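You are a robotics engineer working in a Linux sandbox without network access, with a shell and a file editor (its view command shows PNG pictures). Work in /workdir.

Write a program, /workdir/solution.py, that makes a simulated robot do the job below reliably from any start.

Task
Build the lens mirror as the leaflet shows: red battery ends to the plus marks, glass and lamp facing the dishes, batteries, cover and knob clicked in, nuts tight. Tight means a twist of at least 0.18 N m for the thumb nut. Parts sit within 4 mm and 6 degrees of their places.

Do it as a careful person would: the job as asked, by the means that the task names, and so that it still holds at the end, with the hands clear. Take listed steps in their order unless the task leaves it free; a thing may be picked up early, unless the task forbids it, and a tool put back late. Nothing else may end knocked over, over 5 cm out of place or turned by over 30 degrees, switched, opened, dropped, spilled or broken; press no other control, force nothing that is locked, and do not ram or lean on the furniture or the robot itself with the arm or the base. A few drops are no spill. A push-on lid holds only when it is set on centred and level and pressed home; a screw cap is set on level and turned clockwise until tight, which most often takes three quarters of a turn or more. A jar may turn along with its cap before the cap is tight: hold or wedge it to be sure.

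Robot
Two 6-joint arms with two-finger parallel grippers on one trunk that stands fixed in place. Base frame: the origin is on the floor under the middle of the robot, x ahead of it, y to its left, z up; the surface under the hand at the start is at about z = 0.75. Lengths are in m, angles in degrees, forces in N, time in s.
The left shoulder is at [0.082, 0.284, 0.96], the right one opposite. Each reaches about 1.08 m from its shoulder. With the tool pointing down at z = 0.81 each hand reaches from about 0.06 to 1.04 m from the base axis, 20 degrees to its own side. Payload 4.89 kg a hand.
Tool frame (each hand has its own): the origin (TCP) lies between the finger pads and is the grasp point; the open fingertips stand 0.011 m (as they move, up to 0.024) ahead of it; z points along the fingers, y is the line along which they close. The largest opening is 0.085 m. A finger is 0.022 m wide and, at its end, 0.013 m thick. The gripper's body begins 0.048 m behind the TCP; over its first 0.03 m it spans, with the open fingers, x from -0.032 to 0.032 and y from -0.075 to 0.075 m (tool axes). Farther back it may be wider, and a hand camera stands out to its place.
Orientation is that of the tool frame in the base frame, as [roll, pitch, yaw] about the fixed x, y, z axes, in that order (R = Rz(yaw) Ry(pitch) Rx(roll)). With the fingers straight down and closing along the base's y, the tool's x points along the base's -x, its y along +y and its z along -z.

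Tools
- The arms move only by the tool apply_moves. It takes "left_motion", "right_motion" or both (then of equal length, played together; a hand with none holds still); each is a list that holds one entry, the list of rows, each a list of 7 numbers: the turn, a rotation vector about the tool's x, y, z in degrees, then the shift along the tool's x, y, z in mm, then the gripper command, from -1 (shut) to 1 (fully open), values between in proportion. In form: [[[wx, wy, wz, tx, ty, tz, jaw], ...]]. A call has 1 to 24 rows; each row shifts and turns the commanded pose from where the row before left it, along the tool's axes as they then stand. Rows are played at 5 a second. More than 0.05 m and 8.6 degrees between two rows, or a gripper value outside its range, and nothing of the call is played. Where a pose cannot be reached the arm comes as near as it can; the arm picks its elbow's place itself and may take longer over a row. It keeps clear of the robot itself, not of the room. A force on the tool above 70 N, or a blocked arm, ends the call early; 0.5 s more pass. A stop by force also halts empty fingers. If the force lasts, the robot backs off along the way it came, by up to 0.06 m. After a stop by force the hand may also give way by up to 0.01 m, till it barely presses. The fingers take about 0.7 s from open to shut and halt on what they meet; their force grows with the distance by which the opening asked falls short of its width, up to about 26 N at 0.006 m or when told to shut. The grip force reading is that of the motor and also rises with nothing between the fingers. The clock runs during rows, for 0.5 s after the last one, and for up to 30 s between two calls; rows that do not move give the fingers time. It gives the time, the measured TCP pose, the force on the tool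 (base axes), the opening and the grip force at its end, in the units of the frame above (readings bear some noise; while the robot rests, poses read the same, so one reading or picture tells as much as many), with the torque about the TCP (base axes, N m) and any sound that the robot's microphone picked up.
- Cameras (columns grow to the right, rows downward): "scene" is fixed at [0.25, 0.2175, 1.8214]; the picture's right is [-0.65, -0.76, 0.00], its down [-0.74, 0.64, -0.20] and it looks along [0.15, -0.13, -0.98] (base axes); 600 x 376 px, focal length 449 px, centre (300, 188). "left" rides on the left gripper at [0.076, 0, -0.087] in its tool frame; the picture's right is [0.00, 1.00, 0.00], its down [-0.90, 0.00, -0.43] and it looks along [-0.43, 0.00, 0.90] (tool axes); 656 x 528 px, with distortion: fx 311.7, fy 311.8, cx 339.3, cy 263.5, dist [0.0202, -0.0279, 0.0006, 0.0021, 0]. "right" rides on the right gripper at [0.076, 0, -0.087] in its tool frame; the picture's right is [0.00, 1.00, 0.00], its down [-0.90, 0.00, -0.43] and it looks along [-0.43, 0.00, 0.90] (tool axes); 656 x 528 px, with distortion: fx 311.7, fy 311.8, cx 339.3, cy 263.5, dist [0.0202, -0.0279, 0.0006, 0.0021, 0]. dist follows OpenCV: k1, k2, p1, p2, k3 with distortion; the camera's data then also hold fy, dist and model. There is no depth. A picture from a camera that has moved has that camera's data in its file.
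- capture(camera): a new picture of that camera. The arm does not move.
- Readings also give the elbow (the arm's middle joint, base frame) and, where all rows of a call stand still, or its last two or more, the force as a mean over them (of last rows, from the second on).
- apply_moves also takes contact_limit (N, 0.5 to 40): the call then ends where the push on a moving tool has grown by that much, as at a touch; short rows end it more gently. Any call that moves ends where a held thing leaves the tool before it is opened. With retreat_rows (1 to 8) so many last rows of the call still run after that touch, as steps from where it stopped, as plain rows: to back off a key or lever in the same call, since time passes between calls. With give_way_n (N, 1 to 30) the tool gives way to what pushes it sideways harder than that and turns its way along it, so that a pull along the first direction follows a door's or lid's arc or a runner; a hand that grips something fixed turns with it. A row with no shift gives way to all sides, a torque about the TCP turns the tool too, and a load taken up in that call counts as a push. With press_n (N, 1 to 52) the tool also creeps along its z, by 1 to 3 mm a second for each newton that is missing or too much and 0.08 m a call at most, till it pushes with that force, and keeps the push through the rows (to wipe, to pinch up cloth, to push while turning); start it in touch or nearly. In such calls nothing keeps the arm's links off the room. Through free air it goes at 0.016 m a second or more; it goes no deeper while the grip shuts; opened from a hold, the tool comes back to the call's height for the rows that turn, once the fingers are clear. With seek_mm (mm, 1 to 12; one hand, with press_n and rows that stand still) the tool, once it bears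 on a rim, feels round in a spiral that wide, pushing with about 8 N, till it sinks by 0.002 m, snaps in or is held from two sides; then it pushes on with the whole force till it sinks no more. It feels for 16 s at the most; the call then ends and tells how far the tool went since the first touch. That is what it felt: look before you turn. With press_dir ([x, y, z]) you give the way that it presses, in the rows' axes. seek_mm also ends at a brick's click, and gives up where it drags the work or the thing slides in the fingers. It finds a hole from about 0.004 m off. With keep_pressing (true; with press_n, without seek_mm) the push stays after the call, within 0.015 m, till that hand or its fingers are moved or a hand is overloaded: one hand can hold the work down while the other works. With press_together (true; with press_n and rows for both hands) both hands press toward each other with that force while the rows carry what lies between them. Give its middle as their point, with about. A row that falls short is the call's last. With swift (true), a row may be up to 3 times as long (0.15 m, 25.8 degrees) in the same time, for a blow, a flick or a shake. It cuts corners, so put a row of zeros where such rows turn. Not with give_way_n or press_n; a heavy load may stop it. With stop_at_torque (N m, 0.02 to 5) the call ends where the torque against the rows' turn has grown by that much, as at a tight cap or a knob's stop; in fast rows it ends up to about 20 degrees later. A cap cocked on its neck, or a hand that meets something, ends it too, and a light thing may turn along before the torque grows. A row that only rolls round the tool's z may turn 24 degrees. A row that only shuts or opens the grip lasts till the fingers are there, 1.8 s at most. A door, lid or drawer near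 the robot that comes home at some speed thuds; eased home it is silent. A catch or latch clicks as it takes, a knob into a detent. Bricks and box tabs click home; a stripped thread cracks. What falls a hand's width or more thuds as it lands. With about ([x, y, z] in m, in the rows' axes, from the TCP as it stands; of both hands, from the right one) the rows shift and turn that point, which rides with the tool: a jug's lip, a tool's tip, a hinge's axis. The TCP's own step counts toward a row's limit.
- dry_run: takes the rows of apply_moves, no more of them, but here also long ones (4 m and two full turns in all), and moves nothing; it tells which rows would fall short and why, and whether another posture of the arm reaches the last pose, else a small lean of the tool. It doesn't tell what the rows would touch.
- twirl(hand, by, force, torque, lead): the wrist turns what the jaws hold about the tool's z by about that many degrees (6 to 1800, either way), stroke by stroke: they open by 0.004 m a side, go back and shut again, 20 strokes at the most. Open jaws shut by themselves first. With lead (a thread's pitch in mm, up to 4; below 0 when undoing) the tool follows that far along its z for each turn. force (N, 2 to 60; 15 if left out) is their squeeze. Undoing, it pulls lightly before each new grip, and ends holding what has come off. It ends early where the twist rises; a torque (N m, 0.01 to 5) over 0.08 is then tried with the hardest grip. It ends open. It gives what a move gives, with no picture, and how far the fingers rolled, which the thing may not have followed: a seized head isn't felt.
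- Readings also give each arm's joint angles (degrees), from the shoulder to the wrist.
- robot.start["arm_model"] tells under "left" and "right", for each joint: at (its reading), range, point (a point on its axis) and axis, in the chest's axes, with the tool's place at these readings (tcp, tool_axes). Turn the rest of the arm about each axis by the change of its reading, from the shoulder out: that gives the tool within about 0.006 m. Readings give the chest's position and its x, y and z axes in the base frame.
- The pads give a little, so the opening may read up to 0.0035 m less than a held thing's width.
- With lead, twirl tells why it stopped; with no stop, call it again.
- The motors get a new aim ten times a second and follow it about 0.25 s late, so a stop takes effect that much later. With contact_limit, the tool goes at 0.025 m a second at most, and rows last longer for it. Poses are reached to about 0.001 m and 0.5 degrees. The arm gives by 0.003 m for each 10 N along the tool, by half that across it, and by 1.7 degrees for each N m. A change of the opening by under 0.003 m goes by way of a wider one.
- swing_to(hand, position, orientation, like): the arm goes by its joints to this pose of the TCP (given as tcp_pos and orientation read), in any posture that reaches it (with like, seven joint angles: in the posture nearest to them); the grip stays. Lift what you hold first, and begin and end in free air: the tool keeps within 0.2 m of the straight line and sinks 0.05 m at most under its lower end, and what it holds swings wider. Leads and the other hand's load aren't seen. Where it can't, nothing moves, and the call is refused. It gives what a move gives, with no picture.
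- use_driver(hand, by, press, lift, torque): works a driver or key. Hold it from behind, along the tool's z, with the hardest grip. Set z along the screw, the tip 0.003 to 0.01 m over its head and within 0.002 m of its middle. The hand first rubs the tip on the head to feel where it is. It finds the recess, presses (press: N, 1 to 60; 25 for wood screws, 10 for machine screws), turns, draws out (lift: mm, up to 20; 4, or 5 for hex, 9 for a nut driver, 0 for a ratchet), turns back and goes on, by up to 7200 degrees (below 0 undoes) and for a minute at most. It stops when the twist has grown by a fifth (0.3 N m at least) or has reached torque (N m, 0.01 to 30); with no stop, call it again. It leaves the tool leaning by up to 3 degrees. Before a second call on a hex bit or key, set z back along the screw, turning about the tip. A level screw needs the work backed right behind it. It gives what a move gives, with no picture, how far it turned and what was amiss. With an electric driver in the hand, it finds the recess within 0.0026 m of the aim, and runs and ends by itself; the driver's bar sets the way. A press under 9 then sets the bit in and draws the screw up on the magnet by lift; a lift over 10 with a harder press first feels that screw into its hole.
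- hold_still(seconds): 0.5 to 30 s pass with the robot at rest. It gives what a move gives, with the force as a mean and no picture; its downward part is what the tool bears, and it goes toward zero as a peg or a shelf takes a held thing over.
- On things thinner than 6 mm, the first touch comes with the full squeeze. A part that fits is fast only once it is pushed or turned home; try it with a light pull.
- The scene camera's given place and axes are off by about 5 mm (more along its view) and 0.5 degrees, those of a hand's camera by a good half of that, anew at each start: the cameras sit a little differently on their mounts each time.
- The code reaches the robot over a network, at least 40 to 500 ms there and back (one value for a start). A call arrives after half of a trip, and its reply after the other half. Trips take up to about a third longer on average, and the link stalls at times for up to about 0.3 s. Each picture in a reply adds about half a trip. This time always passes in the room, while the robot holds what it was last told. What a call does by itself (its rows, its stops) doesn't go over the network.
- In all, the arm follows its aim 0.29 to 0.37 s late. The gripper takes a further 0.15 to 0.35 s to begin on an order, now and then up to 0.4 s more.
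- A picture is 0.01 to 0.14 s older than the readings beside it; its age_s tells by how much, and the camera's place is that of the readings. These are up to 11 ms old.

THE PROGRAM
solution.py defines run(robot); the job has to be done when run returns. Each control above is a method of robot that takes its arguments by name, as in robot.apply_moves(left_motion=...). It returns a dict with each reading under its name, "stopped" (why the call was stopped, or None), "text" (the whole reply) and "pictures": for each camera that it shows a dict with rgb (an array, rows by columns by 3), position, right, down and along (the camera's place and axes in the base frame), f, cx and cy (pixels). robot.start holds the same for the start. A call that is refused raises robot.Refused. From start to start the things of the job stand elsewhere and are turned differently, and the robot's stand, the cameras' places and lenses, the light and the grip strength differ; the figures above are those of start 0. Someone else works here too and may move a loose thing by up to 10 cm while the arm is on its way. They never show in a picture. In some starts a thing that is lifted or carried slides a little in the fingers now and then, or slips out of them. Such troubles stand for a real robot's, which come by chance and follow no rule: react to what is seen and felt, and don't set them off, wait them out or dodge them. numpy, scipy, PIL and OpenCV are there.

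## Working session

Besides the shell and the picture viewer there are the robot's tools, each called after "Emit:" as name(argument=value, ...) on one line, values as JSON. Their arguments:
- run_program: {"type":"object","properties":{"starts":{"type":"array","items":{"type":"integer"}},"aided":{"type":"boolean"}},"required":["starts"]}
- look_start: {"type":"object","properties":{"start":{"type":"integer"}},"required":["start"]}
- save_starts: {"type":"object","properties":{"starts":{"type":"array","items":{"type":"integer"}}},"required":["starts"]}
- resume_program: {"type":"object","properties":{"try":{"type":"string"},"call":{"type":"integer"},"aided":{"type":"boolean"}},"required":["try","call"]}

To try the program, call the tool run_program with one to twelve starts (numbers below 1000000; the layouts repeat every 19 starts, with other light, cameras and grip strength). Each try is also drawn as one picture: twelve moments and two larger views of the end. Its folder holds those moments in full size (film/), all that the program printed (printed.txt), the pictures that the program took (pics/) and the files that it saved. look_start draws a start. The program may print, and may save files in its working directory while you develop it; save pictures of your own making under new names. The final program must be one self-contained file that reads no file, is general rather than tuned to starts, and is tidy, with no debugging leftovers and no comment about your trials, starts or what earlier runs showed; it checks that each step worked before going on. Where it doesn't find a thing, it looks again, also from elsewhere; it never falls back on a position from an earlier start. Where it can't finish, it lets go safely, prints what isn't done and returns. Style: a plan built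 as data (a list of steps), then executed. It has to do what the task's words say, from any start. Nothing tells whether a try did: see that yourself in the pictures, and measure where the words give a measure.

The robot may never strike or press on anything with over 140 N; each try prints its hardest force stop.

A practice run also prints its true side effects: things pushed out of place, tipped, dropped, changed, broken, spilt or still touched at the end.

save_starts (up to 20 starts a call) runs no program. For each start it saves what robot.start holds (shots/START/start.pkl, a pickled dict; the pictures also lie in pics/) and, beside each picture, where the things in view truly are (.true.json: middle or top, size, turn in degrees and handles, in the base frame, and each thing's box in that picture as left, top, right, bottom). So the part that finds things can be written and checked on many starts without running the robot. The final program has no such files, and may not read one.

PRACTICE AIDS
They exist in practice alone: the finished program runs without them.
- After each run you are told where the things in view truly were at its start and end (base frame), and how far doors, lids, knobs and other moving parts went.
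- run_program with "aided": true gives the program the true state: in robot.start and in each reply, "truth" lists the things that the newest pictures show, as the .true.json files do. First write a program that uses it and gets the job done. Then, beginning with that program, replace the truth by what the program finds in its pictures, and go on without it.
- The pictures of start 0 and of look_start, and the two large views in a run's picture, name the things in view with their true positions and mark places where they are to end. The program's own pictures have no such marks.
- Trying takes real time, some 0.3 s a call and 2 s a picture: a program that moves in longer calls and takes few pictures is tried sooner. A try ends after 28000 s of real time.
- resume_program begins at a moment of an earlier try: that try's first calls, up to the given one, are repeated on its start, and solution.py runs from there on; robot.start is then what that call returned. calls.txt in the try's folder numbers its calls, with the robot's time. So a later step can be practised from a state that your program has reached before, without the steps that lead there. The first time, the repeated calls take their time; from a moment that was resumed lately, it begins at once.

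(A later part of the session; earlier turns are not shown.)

```bash
cd /workdir; d=$(ls -d runs/*|tail -1); echo $d; sed -E 's/ t [0-9.]+ \[.*\]$//' $d/printed.txt | cut -c1-260
```

```text
runs/005_start0
right go [ 0.45 -0.3   1.05] err mm [-0.3 -2.2  0.4] deg [ 0.2 -0.2  0. ] f [ 0.3  0.4 -0.9] gap 0.0853
left go [0.42 0.38 1.05] err mm [-0.5 -0.2 -1.5] deg [-0.  -0.3  0. ] f [0.1 0.  0. ] gap 0.0853
servo test
left go [0.4  0.16 1.  ] err mm [0.1 1.1 1.3] deg [ 0.3  0.1 -0. ] f [ 0.6 -0.2  0. ] gap 0.0853
left go [0.4  0.16 1.  ] err mm [-0.2 -0.4 -0.1] deg [-0.   0.1  0. ] f [ 0.2  0.6 -0.2] gap 0.0853
left go [0.4  0.16 1.  ] err mm [-0.3 -0.4 -0.1] deg [-0.   0.1  0. ] f [ 0.  -0.3  0.6] gap 0.0853
left go [0.4  0.16 1.  ] err mm [0.6 0.3 0.2] deg [-0.   0.1  0. ] f [-0.4  0.3 -0.5] gap 0.0853
left go [0.4  0.16 1.  ] err mm [0.6 0.3 0.2] deg [-0.3 -0.2 -0. ] f [ 0.   0.2 -0.7] gap 0.0853
left go [0.4  0.16 0.85] err mm [-0.9 -0.7  0.4] deg [-0.2  0.1  0. ] f [-0.1 -0.1  0.7] gap 0.0853
left go [0.4  0.16 0.85] err mm [-0.3  0.   0.6] deg [ 0.2 -0.2  0. ] f [-1.1  0.6 -0.1] gap 0.0853
left go [0.4  0.16 0.85] err mm [-0.1  0.1 -0.7] deg [-0.2  0.2  0. ] f [0.1 0.4 0.4] gap 0.0853
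left go [0.4  0.16 0.85] err mm [-0.4  0.2  0.5] deg [ 0.2 -0.2  0. ] f [-0.1  0.2 -0.5] gap 0.0853
left go [0.4  0.16 0.85] err mm [ 0.2  0.8 -0.5] deg [-0.2  0.2  0. ] f [-0.1  0.5 -0.7] gap 0.0853
left go [0.38 0.17 0.8 ] err mm [ 1.  -0.2 -0.6] deg [ 0.3 -0.1  0. ] f [0.  0.  0.1] gap 0.0853
left go [0.38 0.17 0.8 ] err mm [-0.8 -0.4 -0.4] deg [-0.1  0.3  0. ] f [0.7 0.  0.1] gap 0.0853
left go [0.38 0.17 0.8 ] err mm [0.  0.4 1.1] deg [-0.1 -0.4 -0. ] f [1.3 0.4 0.6] gap 0.0853
left go [0.38 0.17 0.8 ] err mm [ 0.1  0.2 -0.1] deg [ 0.3 -0.1  0. ] f [-0.2  0.1 -0.6] gap 0.0853
left go [0.38 0.17 0.8 ] err mm [ 0.4 -0.4 -0.2] deg [-0.1  0.3  0. ] f [-0.6  0.7  0.1] gap 0.0853
zero rows
  ## zero None ['clock: 25.0'] [0.3804, 0.1697, 0.7998] [-179.9, -0.3, -180.0] f [0.2, 0.1, 0.0] t [0.01, 0.01, -0.01] gap 0.0853 0.1
  ## zero None ['clock: 26.3'] [0.3804, 0.1697, 0.7998] [-179.9, -0.3, -180.0] f [0.2, 0.1, 0.6] t [0.01, -0.01, 0.02] gap 0.0853 0.1
  ## zero None ['clock: 27.7'] [0.3804, 0.1697, 0.7998] [-179.9, -0.3, -180.0] f [-0.1, 0.6, 0.4] t [-0.02, -0.01, 0.0] gap 0.0853 0.1
small steps
  ## step None ['clock: 28.9'] [0.3804, 0.1696, 0.7998] [-179.9, -0.3, -180.0] f [0.2, 0.1, -0.7] t [0.0, -0.03, 0.01] gap 0.0853 0.1
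  ## step None ['clock: 30.1'] [0.3799, 0.1702, 0.7997] [-179.9, -0.3, -180.0] f [0.3, 0.1, -0.9] t [0.0, -0.04, -0.01] gap 0.0853 0.1
  ## step None ['clock: 31.3'] [0.3793, 0.1694, 0.7999] [-179.9, -0.3, -180.0] f [-0.2, 0.4, 0.3] t [-0.01, 0.0, 0.01] gap 0.0853 0.0
  ## step None ['clock: 32.4'] [0.3794, 0.1694, 0.8] [-179.9, -0.3, -180.0] f [0.2, -0.2, -1.2] t [-0.01, 0.02, 0.03] gap 0.0853 0.1
  ## step None ['clock: 33.6'] [0.3794, 0.1694, 0.8] [-179.9, -0.3, -180.0] f [-0.1, -0.8, 0.3] t [0.03, 0.03, -0.06] gap 0.0853 0.0
  ## w0.06 None ['clock: 35.2'] [0.3791, 0.1696, 0.7999] [-179.9, -0.3, -180.0] f [-0.2, 0.3, -0.8] t [-0.02, 0.03, -0.01] gap 0.0601 0.1
stopped stopped in row 1 (left hand): the force on the tool changed by as much as was asked; the commanded pose now lies on the row's line, as far along as the tool got
left go [0.38  0.17  0.765] err mm [-1.4 -0.1 21.4] deg [-0.   0.3  0. ] f [ 1.2 -0.2  1.7] gap 0.0601
  ## touch stopped in row 1 (left hand): the force on the tool changed by as much as was asked; the commanded pose now lies on the row's line, as far along as the tool got ['clock: 37.6', "stopped in row 1 (left hand): the force on the tool changed by as much 
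  ## hold None ['clock: 38.9'] [0.3786, 0.1699, 0.7864] [-180.0, -0.3, -180.0] f [1.5, -0.3, 1.3] t [0.06, 0.01, -0.02] gap 0.0601 0.0
left go [0.38 0.17 0.8 ] err mm [-0.3  0.1 -0.7] deg [-0.4 -0.   0. ] f [-0.2 -0.2  0.5] gap 0.0601
  ## w0.04 None ['clock: 41.6'] [0.3797, 0.1701, 0.8005] [-179.6, 0.1, -180.0] f [0.7, -0.2, -0.4] t [-0.01, 0.01, 0.03] gap 0.0406 0.1
stopped stopped in row 1 (left hand): the force on the tool changed by as much as was asked; the commanded pose now lies on the row's line, as far along as the tool got
left go [0.38  0.17  0.765] err mm [ 0.6 -0.1 13.3] deg [ 0.  -0.2 -0. ] f [-0.1 -0.2  0.9] gap 0.0406
  ## touch stopped in row 1 (left hand): the force on the tool changed by as much as was asked; the commanded pose now lies on the row's line, as far along as the tool got ['clock: 44.4', "stopped in row 1 (left hand): the force on the tool changed by as much 
  ## hold None ['clock: 45.8'] [0.3805, 0.1699, 0.7784] [180.0, 0.3, 180.0] f [0.5, -0.7, 0.5] t [-0.02, 0.01, 0.0] gap 0.0406 0.1
left go [0.38 0.17 0.8 ] err mm [ 1.1 -0.1 -0.6] deg [-0.1  0.3  0. ] f [0.  0.6 0.2] gap 0.0406
  ## w0.025 None ['clock: 48.8'] [0.3808, 0.1699, 0.7994] [-179.9, -0.3, 180.0] f [0.3, 0.0, -0.3] t [-0.01, 0.03, 0.01] gap 0.0253 0.0
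stopped stopped in row 1 (left hand): the force on the tool changed by as much as was asked; the commanded pose now lies on the row's line, as far along as the tool got
left go [0.38  0.17  0.765] err mm [ 0.6 -0.3 14.9] deg [0.3 0.  0. ] f [0.3 1.1 0.5] gap 0.0253
  ## touch stopped in row 1 (left hand): the force on the tool changed by as much as was asked; the commanded pose now lies on the row's line, as far along as the tool got ['clock: 51.5', "stopped in row 1 (left hand): the force on the tool changed by as much 
  ## hold None ['clock: 52.9'] [0.3806, 0.1696, 0.7799] [179.7, 0.0, -180.0] f [0.6, 0.8, 0.1] t [-0.01, -0.03, -0.02] gap 0.0253 0.1
left go [0.38 0.17 0.8 ] err mm [-0.5  0.3 -0.3] deg [-0.4 -0.   0. ] f [ 0.2  0.2 -0.8] gap 0.0253
  ## w0.0 None ['clock: 55.7'] [0.3795, 0.1703, 0.7996] [-179.6, 0.0, -180.0] f [0.5, 0.5, 0.6] t [-0.03, -0.03, 0.02] gap 0.0001 18.9
stopped stopped in row 1 (left hand): the force on the tool changed by as much as was asked; the commanded pose now lies on the row's line, as far along as the tool got
left go [0.38  0.17  0.765] err mm [-0.4  0.3 15. ] deg [ 0.  -0.2 -0. ] f [0.2 0.  0.1] gap 0.0001
  ## touch stopped in row 1 (left hand): the force on the tool changed by as much as was asked; the commanded pose now lies on the row's line, as far along as the tool got ['clock: 58.4', "stopped in row 1 (left hand): the force on the tool changed by as much 
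  ## hold None ['clock: 59.8'] [0.3795, 0.1703, 0.78] [180.0, 0.2, 180.0] f [0.0, -0.4, -0.1] t [-0.01, 0.03, -0.02] gap 0.0001 19.1
left go [0.38 0.17 0.8 ] err mm [-0.3 -0.2  0.1] deg [-0.1  0.4  0. ] f [ 0.2  0.4 -0.2] gap 0.0001
left go [0.38 0.3  0.85] err mm [-0.1 -0.5 -0.8] deg [ 0.  -0.3 -0. ] f [ 0.7 -0.9  0.3] gap 0.0001
left go [0.447 0.398 0.837] err mm [0.3 0.3 1.4] deg [-0.04  0.09  0.1 ] f [-0.5  0.2  0.2] gap 0.0346
left go [0.447 0.398 0.797] err mm [0.1 0.8 0.3] deg [-0.   0.  -0.3] f [ 0.1 -0.3  0.9] gap 0.0346
left go [0.447 0.398 0.778] err mm [ 0.1 -0.7 -0.2] deg [ 0.  -0.   0.2] f [0.4 0.2 0.1] gap 0.0346
left go [0.447 0.398 0.778] err mm [-0.1  1.  -0.7] deg [ 0.04 -0.09  0.2 ] f [-0.2 -0.3 -0.2] gap 0.0346
  ## grip None ['clock: 71.4'] [0.4469, 0.399, 0.7772] [179.9, 0.0, 112.2] f [-0.2, 0.2, -0.2] t [0.0, 0.0, 0.03] gap 0.0139 25.8
left go [0.447 0.398 0.837] err mm [ 0.2 -0.5  0. ] deg [-0.04  0.09 -0.  ] f [ 0.3  0.2 -0.2] gap 0.0139
[([0.447, 0.397, 0.817], -158.0, 1), ([0.31, 0.116, 0.763], 71.0, 11), ([0.517, 0.003, 0.763], -171.0, 11)]
left go [0.38 0.3  0.85] err mm [-0.4 -0.4 -0.1] deg [ 0.3  0.1 -0.2] f [ 0.2  0.3 -0.6] gap 0.0139
left go [0.38 0.1  0.85] err mm [-1.8 -0.4 -0.1] deg [ 0.3  0.1 -0.3] f [-0.2  0.2 -0.8] gap 0.0139
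left go [0.4584 0.0294 0.823 ] err mm [ 1.7 -0.2  0.8] deg [-0.4 -0.   0.2] f [-0.1 -0.4 -0.7] gap 0.0139
left go [0.4584 0.0294 0.823 ] err mm [-0.1  0.2  0.4] deg [ 0.  -0.3  0.2] f [0.2 0.9 0.6] gap 0.0139
[([0.459, 0.03, 0.803], -90.0, 1), ([0.31, 0.116, 0.763], 71.0, 11), ([0.517, 0.003, 0.763], -171.0, 11)]
stopped stopped in row 1 (left hand): the force on the tool changed by as much as was asked; the commanded pose now lies on the row's line, as far along as the tool got
left go [0.4584 0.0294 0.788 ] err mm [-1.   0.   7.6] deg [-0.1 -0.3  0.1] f [ 1.1 -0.8 -3.7] gap 0.0139
  ## down stopped in row 1 (left hand): the force on the tool changed by as much as was asked; the commanded pose now lies on the row's line, as far along as the tool got ['clock: 83.8', "stopped in row 1 (left hand): the force on the tool changed by as much a
[([0.458, 0.029, 0.775], -90.0, 2), ([0.31, 0.116, 0.763], 71.0, 11), ([0.517, 0.003, 0.763], -171.0, 11)]
  ## press8 None ['clock: 86.4'] [0.4576, 0.0294, 0.7952] [-179.9, 0.3, -179.9] f [-3.4, -0.3, 6.0] t [-0.02, 0.03, 0.01] gap 0.0139 26.0
  ## press15 None ['clock: 88.4'] [0.4577, 0.0294, 0.7952] [-179.9, 0.2, -179.9] f [-6.4, 0.7, 13.6] t [0.03, 0.15, -0.01] gap 0.0139 26.0
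  ## press25 None ['clock: 90.3'] [0.4579, 0.0294, 0.7951] [-179.9, 0.2, -179.9] f [-7.0, 1.7, 24.5] t [0.09, 0.29, 0.01] gap 0.0139 25.7
  ## press35 None ['clock: 92.3'] [0.4581, 0.0293, 0.7951] [-179.9, 0.2, -179.9] f [-8.2, 2.1, 36.2] t [0.12, 0.37, 0.01] gap 0.0139 25.3
[([0.459, 0.029, 0.775], -90.0, 2), ([0.311, 0.116, 0.763], 71.0, 11), ([0.518, 0.003, 0.763], -171.0, 11)]
  ## open None ['clock: 94.8'] [0.4582, 0.0293, 0.795] [180.0, 0.2, -179.9] f [0.1, 0.4, 1.9] t [-0.01, 0.03, 0.0] gap 0.0196 0.1
left go [0.4584 0.0294 0.833 ] err mm [  0.1   0.9 -15.1] deg [ 0.3  0.2 -0.4] f [ 0.6  0.5 -0.2] gap 0.02
[([0.459, 0.029, 0.775], -90.0, 2), ([0.311, 0.116, 0.763], 71.0, 11), ([0.518, 0.003, 0.763], -171.0, 11)]
left go [0.4585 0.0303 0.8179] err mm [ 0.  -0.1  0. ] deg [0. 0. 0.] f [-0.3 -0.4  0.9] gap 0.0001
stopped stopped in row 1 (left hand): the force on the tool changed by as much as was asked; the commanded pose now lies on the row's line, as far along as the tool got
left go [0.4584 0.0294 0.788 ] err mm [-0.1  1.2 17.8] deg [ 0.  -0.1  0.1] f [ 0.3  0.8 -0.5] gap 0.0001
  ## down stopped in row 1 (left hand): the force on the tool changed by as much as was asked; the commanded pose now lies on the row's line, as far along as the tool got ['clock: 100.0', "stopped in row 1 (left hand): the force on the tool changed by as much 
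  ## press8 None ['clock: 101.9', 'heard: snap'] [0.4584, 0.03, 0.8014] [-179.9, 0.2, -179.9] f [-0.6, 1.8, 6.0] t [0.0, -0.02, -0.01] gap 0.0001 15.4
  ## press15 None ['clock: 103.8'] [0.4584, 0.0299, 0.801] [-179.8, 0.3, -179.9] f [-1.4, 1.0, 14.7] t [0.0, 0.07, 0.01] gap 0.0001 16.6
  ## press25 None ['clock: 105.8'] [0.4586, 0.0296, 0.801] [-179.8, 0.3, -179.9] f [-3.6, 2.0, 26.0] t [0.03, 0.17, 0.03] gap 0.0001 15.9
  ## press35 None ['clock: 107.8'] [0.4588, 0.0293, 0.8008] [-179.8, 0.3, -179.9] f [-6.3, 4.4, 36.7] t [0.1, 0.25, 0.03] gap 0.0001 15.8
left go [0.4584 0.0294 0.833 ] err mm [ -0.6   0.2 -14.4] deg [ 0.2  0.2 -0.4] f [ 0.2 -0.3  0.5] gap 0.0001
left go [0.4578 0.0296 0.8186] err mm [0.2 0.  0.3] deg [-0.  -0.   0.1] f [-0.3  0.2 -0.5] gap 0.0852
[([0.459, 0.029, 0.771], -90.0, 14), ([0.311, 0.116, 0.763], 71.0, 11), ([0.518, 0.003, 0.763], -171.0, 11)] [([0.424, 0.029, 0.775], -90.0, 0)]
```

```bash
cd /workdir; cat > dev/explib2.py <<'E'
import numpy as np, cv2, pickle, json
from scipy.spatial.transform import Rotation as Rot
def rz(a): return Rot.from_euler('z',a,degrees=True).as_matrix()
def ry(a): return Rot.from_euler('y',a,degrees=True).as_matrix()
def rx(a): return Rot.from_euler('x',a,degrees=True).as_matrix()
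DOWN=np.diag([-1.,1.,-1.])
FLAT=ry(25.5)@DOWN
CAMP=np.array([0.076,0,-0.087])
CAMR=np.array([[0,1,0],[-0.9026,0,-0.4306],[-0.4306,0,0.9026]]).T
def jaw(w): return float(np.clip(2*w/0.085-1,-1,1))
def A(*a): return np.array(a,float)
def truth(r,name): return [(t['centre'],t['yaw'],t['tilt']) for t in r.get('truth',[]) if t['name']==name]
class Hand:
    def __init__(s,robot,name):
        s.robot=robot; s.name=name; s.read(robot.start); s.cp,s.cR=s.p,s.R; s.sure=False
        s.jaw=-1.0 if robot.start[name+'_gripper_force']>10 else jaw(s.gap)
    def read(s,r):
        s.r=r
        s.p=np.array(r[s.name+'_tcp_pos']); s.R=Rot.from_euler('xyz',r[s.name+'_orientation'],degrees=True).as_matrix()
        s.f=np.array(r[s.name+'_ft_force']); s.gap=r[s.name+'_finger_gap']
    def say(s,tag):
        r=s.r;name=s.name
        keep=[l for l in r['text'].split('\n') if not l.startswith(('left_','right_','chest','left j','right j','clock'))]
        keep=[k.replace("the force on the tool changed by as much as was asked; the commanded pose now lies on the row's line, as far along as the tool got",'TOUCH') for k in keep]
        print(' ',tag,keep,r[name+'_tcp_pos'],r[name+'_orientation'],'f',r[name+'_ft_force'],'t',r[name+'_ft_torque'],'gap',r[name+'_finger_gap'])
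    def rows(s,p0,R0,p,R,jaw,step=0.045,turn=8):
        rv=Rot.from_matrix(R0.T@R).as_rotvec(degrees=True)
        n=max(1,int(np.ceil(max(np.linalg.norm(p-p0)/step,np.linalg.norm(rv)/turn))))
        out=[]
        for i in range(n):
            Ri=R0@Rot.from_rotvec(rv*i/n,degrees=True).as_matrix()
            out.append([*(rv/n),*(Ri.T@(p-p0)/n*1000),jaw])
        return [[float(x) for x in r] for r in out]
    def play(s,rows,**kw):
        for i in range(0,len(rows),24):
            r=s.robot.apply_moves(**{s.name+'_motion':[rows[i:i+24]]},**kw); s.read(r)
            if r['stopped']: break
        return r
    def go(s,p=None,R=None,w=None,step=0.045,turn=8,**kw):
        p=s.cp if p is None else np.array(p,float); R=s.cR if R is None else R
        if w is not None: s.jaw=jaw(w)
        r=s.play(s.rows(s.cp,s.cR,p,R,s.jaw,step,turn),**kw)
        if r['stopped']:
            s.cp,s.cR,s.sure=s.p,R,False
            if not kw: s.say('STOP')
        else:
            s.cp,s.cR=p,R
            if not s.sure and np.linalg.norm(s.f)<2.5:
                print('   resync',np.round((s.p-p)*1e3,1)); s.cp,s.cR,s.sure=s.p,s.R,True
        return r
    def fine(s,p,R,n=4):
        p=np.array(p,float); s.go(p,R)
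        log=[]
        for k in range(n):
            e=p-s.p; w=Rot.from_matrix(R@s.R.T).as_rotvec(); log.append(np.round(e*1e3,1).tolist())
            if np.linalg.norm(e[:2])<0.00035 and abs(e[2])<0.0007: break
            s.go(s.cp+0.6*e,Rot.from_rotvec(0.4*w).as_matrix()@s.cR)
        print('   fine',log)
    def grip(s,w):
        s.jaw=jaw(w); s.play([[0,0,0,0,0,0,s.jaw]]); s.say(f'grip {w}')
    def press(s,n,k=5,**kw):
        s.play([[0,0,0,0,0,0,s.jaw]]*k,press_n=n,**kw); s.say(f'press {n} {kw}'); s.cp=s.p-s.R[:,2]*(s.f@s.R[:,2])*0.0003; s.sure=False
    def touch(s,dz,n=4):
        s.go(s.cp-[0,0,dz],contact_limit=n,step=0.004); s.say('touch')
    def up(s,dz): s.go(s.cp+[0,0,dz])
    def campose(s,target,dist,Rtool):
        Rc=Rtool@CAMR
        return np.array(target)-Rc[:,2]*dist-Rtool@CAMP
    def snap(s,tag,*names):
        r=s.robot.capture(camera=s.name)
        p=r['pictures'][s.name]
        pickle.dump(dict(r,last=s.r),open(f'{tag}.pkl','wb'))
        cv2.imwrite(f'{tag}.png',p['rgb'][:,:,::-1])
        for n in names: print('   TRUTH',tag,n,truth(r,n))
        return r
E
cat > dev/exp4.py <<'E'
def run(robot):
    L=Hand(robot,'left'); H=Hand(robot,'right')
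    F=np.array([0.42337,0.02939,0.783])
    H.go([0.45,-0.3,1.05],DOWN)
    L.go([0.42,0.38,1.05],DOWN)
    for i,R in enumerate((FLAT,DOWN,rz(70)@DOWN,rz(-70)@DOWN,ry(45)@DOWN)):
        p=L.campose(F,0.22,R); L.go([L.cp[0],L.cp[1],1.02]); L.go([p[0],p[1],1.02],R); L.go(p,R); L.go(); L.snap(f'lcal{i}')
    L.go([L.cp[0],L.cp[1],1.02]); 
    def pick(h,c,R,w,tag,name,hi=1.02):
        c=np.array(c); h.go([h.cp[0],h.cp[1],hi]); q=c-R[:,2]*0.06
        h.go([q[0],q[1],hi],R,w=w); h.go(q); h.fine(c-R[:,2]*0.01,R); h.snap(tag+'_pre'); h.go(h.cp+R[:,2]*0.01); h.grip(0); h.up(0.05); h.snap(tag+'_held',name)
    def over(h,c,R,tag,name,hi=1.02):
        h.go([h.cp[0],h.cp[1],hi]); h.go([c[0],c[1],hi],R); h.go(c+[0,0,0.01]); h.fine(c,R); h.snap(tag+'_over',name)
    for i,(B,yaw,y,Rp) in enumerate((((0.447,0.3975,0.757),-68,0.022,DOWN),((0.3103,0.116,0.763),161-180,-0.022,rz(-179)@DOWN),((0.5172,0.003,0.763),-81,0,DOWN))):
        print('battery',i)
        pick(L,A(*B)+[0,0,0.0205],rz(yaw)@DOWN,0.026,f'b{i}','battery')
        if i==1: L.go(L.cp+[0,0,0.2]); L.go(R=rz(-100)@DOWN); Rp=rz(-180)@DOWN
        T=F+[0.035,y,0]
        over(L,T+[0,0,0.034],Rp,f'b{i}','battery'); L.touch(0.03); L.grip(0.018); L.up(0.04); L.snap(f'b{i}_drop','battery'); L.grip(0)
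        if i==1: L.go(R=rz(-90)@DOWN)
        R=rz(-90)@DOWN
        L.go(T+[0,0,0.035],R); L.touch(0.02,8); L.press(12); L.up(0.05); L.grip(0.06); L.snap(f'b{i}_done','battery','mirror foot')
    print('cover')
    pick(L,[0.358,0.415,0.75+0.005+0.024],rz(-42)@DOWN,0.03,'c','battery cover')
    over(L,F+[0.035,0,0.035],DOWN,'c','battery cover'); L.touch(0.02); L.press(8); L.snap('c_8','battery cover'); L.press(15); L.press(25); L.grip(0.03); L.up(0.06); L.snap('c_done','battery cover','mirror foot')
    L.go([0.42,0.03,1.05]); L.go([0.42,0.38,1.05],DOWN)
    print('knob')
    pick(H,[0.440,-0.201,0.756+0.004+0.024],DOWN,0.036,'k','dimmer knob')
    over(H,F+[-0.042,0,0.010+0.028+0.004],DOWN,'k','dimmer knob'); H.touch(0.02); H.snap('k_t','dimmer knob'); H.press(12,seek_mm=3); H.press(20); H.grip(0.036); H.up(0.06); H.snap('k_done','dimmer knob','mirror foot')
    print('dish')
    pick(H,[0.368,-0.330,0.75+0.008+0.023],DOWN,0.052,'d','lens dish')
    over(H,F+[-0.042,0.048,0.031+0.004],rz(90)@DOWN,'d','lens dish'); H.touch(0.02); H.snap('d_t','lens dish'); H.press(8,seek_mm=3); H.grip(0.046); H.up(0.06); H.snap('d_done','lens dish','mirror foot')
    R=ry(-14)@DOWN
    pick(H,A(0.296,0.026,0.762)-R[:,2]*0.023,R,0.052,'e','lens dish')
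    over(H,F+[-0.042,-0.048,0.031+0.004],rz(90)@DOWN,'e','lens dish'); H.touch(0.02); H.snap('e_t','lens dish'); H.press(8,seek_mm=3); H.grip(0.046); H.up(0.06); H.snap('e_done','lens dish','mirror foot')
    H.go([0.42,0.03,1.05]); H.go([0.45,-0.3,1.05],DOWN)
    for i,(py,sy,y0,y1) in enumerate(((0.2144,-0.072,90,-90),(0.2844,0.072,-90,-90))):
        print('post',i)
        pick(L,[0.5184,py,0.915],rz(y0)@DOWN,0.036,f'p{i}','grooved post',hi=1.03)
        L.up(0.01); L.go([0.42,0.2,0.975],rz(-90 if i else 0)@DOWN)
        over(L,F+[-0.004,sy,0.155+0.004],rz(y1)@DOWN,f'p{i}','grooved post',hi=0.975); L.touch(0.03); L.snap(f'p{i}_t','grooved post'); L.press(12,seek_mm=4); L.press(15); L.grip(0.036); L.up(0.08); L.snap(f'p{i}_done','grooved post','mirror foot')
    L.go([0.42,0.1,1.05]); L.go([0.42,0.38,1.05],DOWN)
    print('mirror')
    pick(H,[0.5184,-0.1826,0.87],rz(90)@DOWN,0.03,'m','round mirror')
    over(H,F+[-0.004,0,0.139+0.0105+0.0505+0.005],rz(90)@DOWN,'m','round mirror',hi=1.08); H.touch(0.1); H.snap('m_t','round mirror'); H.press(8,seek_mm=3); H.grip(0.03); H.up(0.1); H.snap('m_done','round mirror','grooved post')
    print('bar')
    pick(H,[0.481,-0.2765,0.756+0.002+0.024],rz(-89)@DOWN,0.045,'l','lamp bar')
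    H.up(0.2); H.go(R=DOWN)
    over(H,F+[-0.006,0,0.167+0.026+0.004],rz(90)@DOWN,'l','lamp bar',hi=1.05); H.touch(0.04); H.snap('l_t','lamp bar'); H.press(8,seek_mm=3); H.grip(0.045); H.up(0.08); H.snap('l_done','lamp bar','grooved post')
    print('nut')
    pick(H,[0.616,0.028,0.75+0.003+0.024],DOWN,0.04,'n','thumb nut',hi=1.05)
    over(H,F+[-0.004,-0.076,0.167+0.027+0.004],DOWN,'n','thumb nut',hi=1.05); H.touch(0.02); H.snap('n_t','thumb nut'); H.press(5,seek_mm=3); H.snap('n_s','thumb nut')
    for k in range(4):
        r=robot.twirl(hand='right',by=720,lead=1.0,torque=0.25); H.read(r); H.say('twirl'); print(r['clock']); H.snap(f'n_w{k}','thumb nut','lamp bar')
E
cat dev/explib2.py dev/exp4.py > solution.py
```

```text
(no output)
```

Emit:
run_program(starts=[0], aided=true)

```text
start 0: the program ran to its end; ended at 846 s after 385 calls; force stops 1, the hardest at 74 N; side effects: none; picture: runs/006_start0/film.png
truly, at the start (base frame, m): grooved post middle [0.518, 0.284, 0.853], turned -90.0 degrees; lens dish middle [0.368, -0.33, 0.758], turned -101.0 degrees; grooved post middle [0.518, 0.214, 0.853], turned -90.0 degrees; lens dish middle [0.296, 0.026, 0.762], turned 116.0 degrees; round mirror middle [0.518, -0.183, 0.819], turned -90.0 degrees; lamp bar middle [0.481, -0.277, 0.763], turned 91.0 degrees; battery middle [0.447, 0.398, 0.757], turned -158.0 degrees; battery middle [0.31, 0.116, 0.763], turned 71.0 degrees; battery middle [0.517, 0.003, 0.763], turned -171.0 degrees; thumb nut middle [0.616, 0.028, 0.757], turned 40.0 degrees; thumb nut middle [0.478, 0.221, 0.763], turned -144.0 degrees; battery cover middle [0.358, 0.415, 0.758], turned -132.0 degrees; dimmer knob middle [0.44, -0.201, 0.763], turned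 -171.0 degrees; mirror leaflet middle [0.807, -0.009, 0.883], turned -95.0 degrees; mirror foot middle [0.423, 0.029, 0.775], turned -90.0 degrees; mirror board middle [0.433, 0.029, 0.766], turned -90.0 degrees
truly, at the end (base frame, m): grooved post middle [0.418, 0.101, 0.858], turned -90.0 degrees; lens dish middle [0.281, -0.338, 0.758], turned -103.0 degrees; grooved post middle [0.42, -0.043, 0.857], turned 90.0 degrees; lens dish middle [0.382, -0.018, 0.786], turned -151.0 degrees; round mirror middle [0.419, 0.029, 0.859], turned -89.0 degrees; lamp bar middle [0.415, 0.029, 0.933], turned -88.0 degrees; battery middle [0.518, 0.003, 0.763], turned -171.0 degrees; thumb nut middle [0.42, -0.048, 0.947], turned 23.0 degrees; thumb nut middle [0.478, 0.221, 0.763], turned -144.0 degrees; battery cover middle [0.459, 0.029, 0.79], turned -90.0 degrees; dimmer knob middle [0.382, 0.029, 0.792], turned -167.0 degrees; mirror foot middle [0.424, 0.029, 0.775], turned -90.0 degrees; mirror board middle [0.433, 0.029, 0.766], turned -90.0 degrees; mirror leaflet middle [0.807, -0.009, 0.883], turned -95.0 degrees; brown mailer right inner wall middle [0.396, 0.654, 0.751], turned to -0.0 degrees (shut 90.0, open 0.0); washed cap middle [0.361, -0.435, 0.767], turned -90.0 degrees
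truly, parts that move: brown mailer right inner wall turns from 90 (shut) to 0 (open) degrees: -0 at the start, -0 to -0 on the way, -0 at the end
 -0.6]]
  grip 0 ['stops so far: 1, the hardest at 74 N'] [0.616, 0.0276, 0.7774] [179.8, 0.3, 179.8] f [0.3, -0.9, -0.7] t [0.01, -0.01, 0.02] gap 0.0254
   TRUTH n_held thumb nut [([0.617, 0.029, 0.808], 40.0, 1), ([0.478, 0.221, 0.763], -144.0, 0)]
   fine [[-0.4, -1.0, -1.5], [0.4, -0.2, -0.5], [0.5, -0.1, 0.6], [-0.3, 0.5, 0.4]]
   TRUTH n_over thumb nut [([0.42, -0.047, 0.96], 40.0, 1), ([0.478, 0.221, 0.763], -144.0, 0)]
  touch ['stops so far: 1, the hardest at 74 N', 'stopped in row 4 (right hand): TOUCH'] [0.4196, -0.047, 0.9732] [-179.9, 0.2, 179.9] f [0.9, -0.4, 0.7] t [-0.01, -0.05, -0.01] gap 0.0254
   TRUTH n_t thumb nut [([0.42, -0.047, 0.953], 41.0, 0), ([0.478, 0.221, 0.763], -144.0, 0)]
  press 5 {'seek_mm': 3} ['the right tool went since the first touch: [0.0, -0.0016, -0.0008]', 'stops so far: 1, the hardest at 74 N'] [0.4199, -0.0484, 0.9722] [179.8, -0.1, 179.3] f [-0.4, 2.2, 4.4] t [0.22, -0.03, -0.03] gap 0.0251
   TRUTH n_s thumb nut [([0.42, -0.049, 0.953], 43.0, 0), ([0.478, 0.221, 0.763], -144.0, 0)]
  twirl ['stops so far: 1, the hardest at 74 N', 'fingers rolled: 720.0', 'strokes: 6'] [0.4197, -0.0478, 0.971] [-179.9, -0.6, -179.7] f [0.4, -0.4, 0.2] t [0.04, 0.0, -0.03] gap 0.0382
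724.8
   TRUTH n_w0 thumb nut [([0.419, -0.047, 0.951], 46.0, 0), ([0.478, 0.221, 0.763], -144.0, 0)]
   TRUTH n_w0 lamp bar [([0.417, 0.028, 0.933], -90.0, 0)]
  twirl ['stops so far: 1, the hardest at 74 N', 'fingers rolled: 720.0', 'strokes: 6'] [0.4215, -0.0481, 0.9696] [-179.0, -0.6, -179.6] f [-0.2, 0.6, -0.2] t [0.0, -0.04, 0.03] gap 0.0382
777.7
   TRUTH n_w1 thumb nut [([0.42, -0.047, 0.949], 47.0, 0), ([0.478, 0.221, 0.763], -144.0, 0)]
   TRUTH n_w1 lamp bar [([0.417, 0.028, 0.933], -90.0, 0)]
  twirl ['stops so far: 1, the hardest at 74 N', 'fingers rolled: 720.0', 'strokes: 6'] [0.4215, -0.0467, 0.9679] [-178.2, -0.4, -179.9] f [0.2, 0.4, -0.1] t [0.0, -0.04, 0.01] gap 0.0382
831.4
   TRUTH n_w2 thumb nut [([0.42, -0.047, 0.947], 47.0, 0), ([0.478, 0.221, 0.763], -144.0, 0)]
   TRUTH n_w2 lamp bar [([0.417, 0.029, 0.933], -90.0, 0)]
  twirl ['stops so far: 1, the hardest at 74 N', 'fingers rolled: 10.0', 'strokes: 2', 'stopped: the twist at the wrist rose to the torque asked for'] [0.4217, -0.0473, 0.9682] [-178.6, 0.2, 157.5] f [0.7, 0.4, 0.1] t [-0.03, 0.01, -0.01] gap 0.0382
845.2
   TRUTH n_w3 thumb nut [([0.42, -0.048, 0.947], 23.0, 0), ([0.478, 0.221, 0.763], -144.0, 0)]
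   TRUTH n_w3 lamp bar [([0.415, 0.029, 0.933], -88.0, 0)]
```

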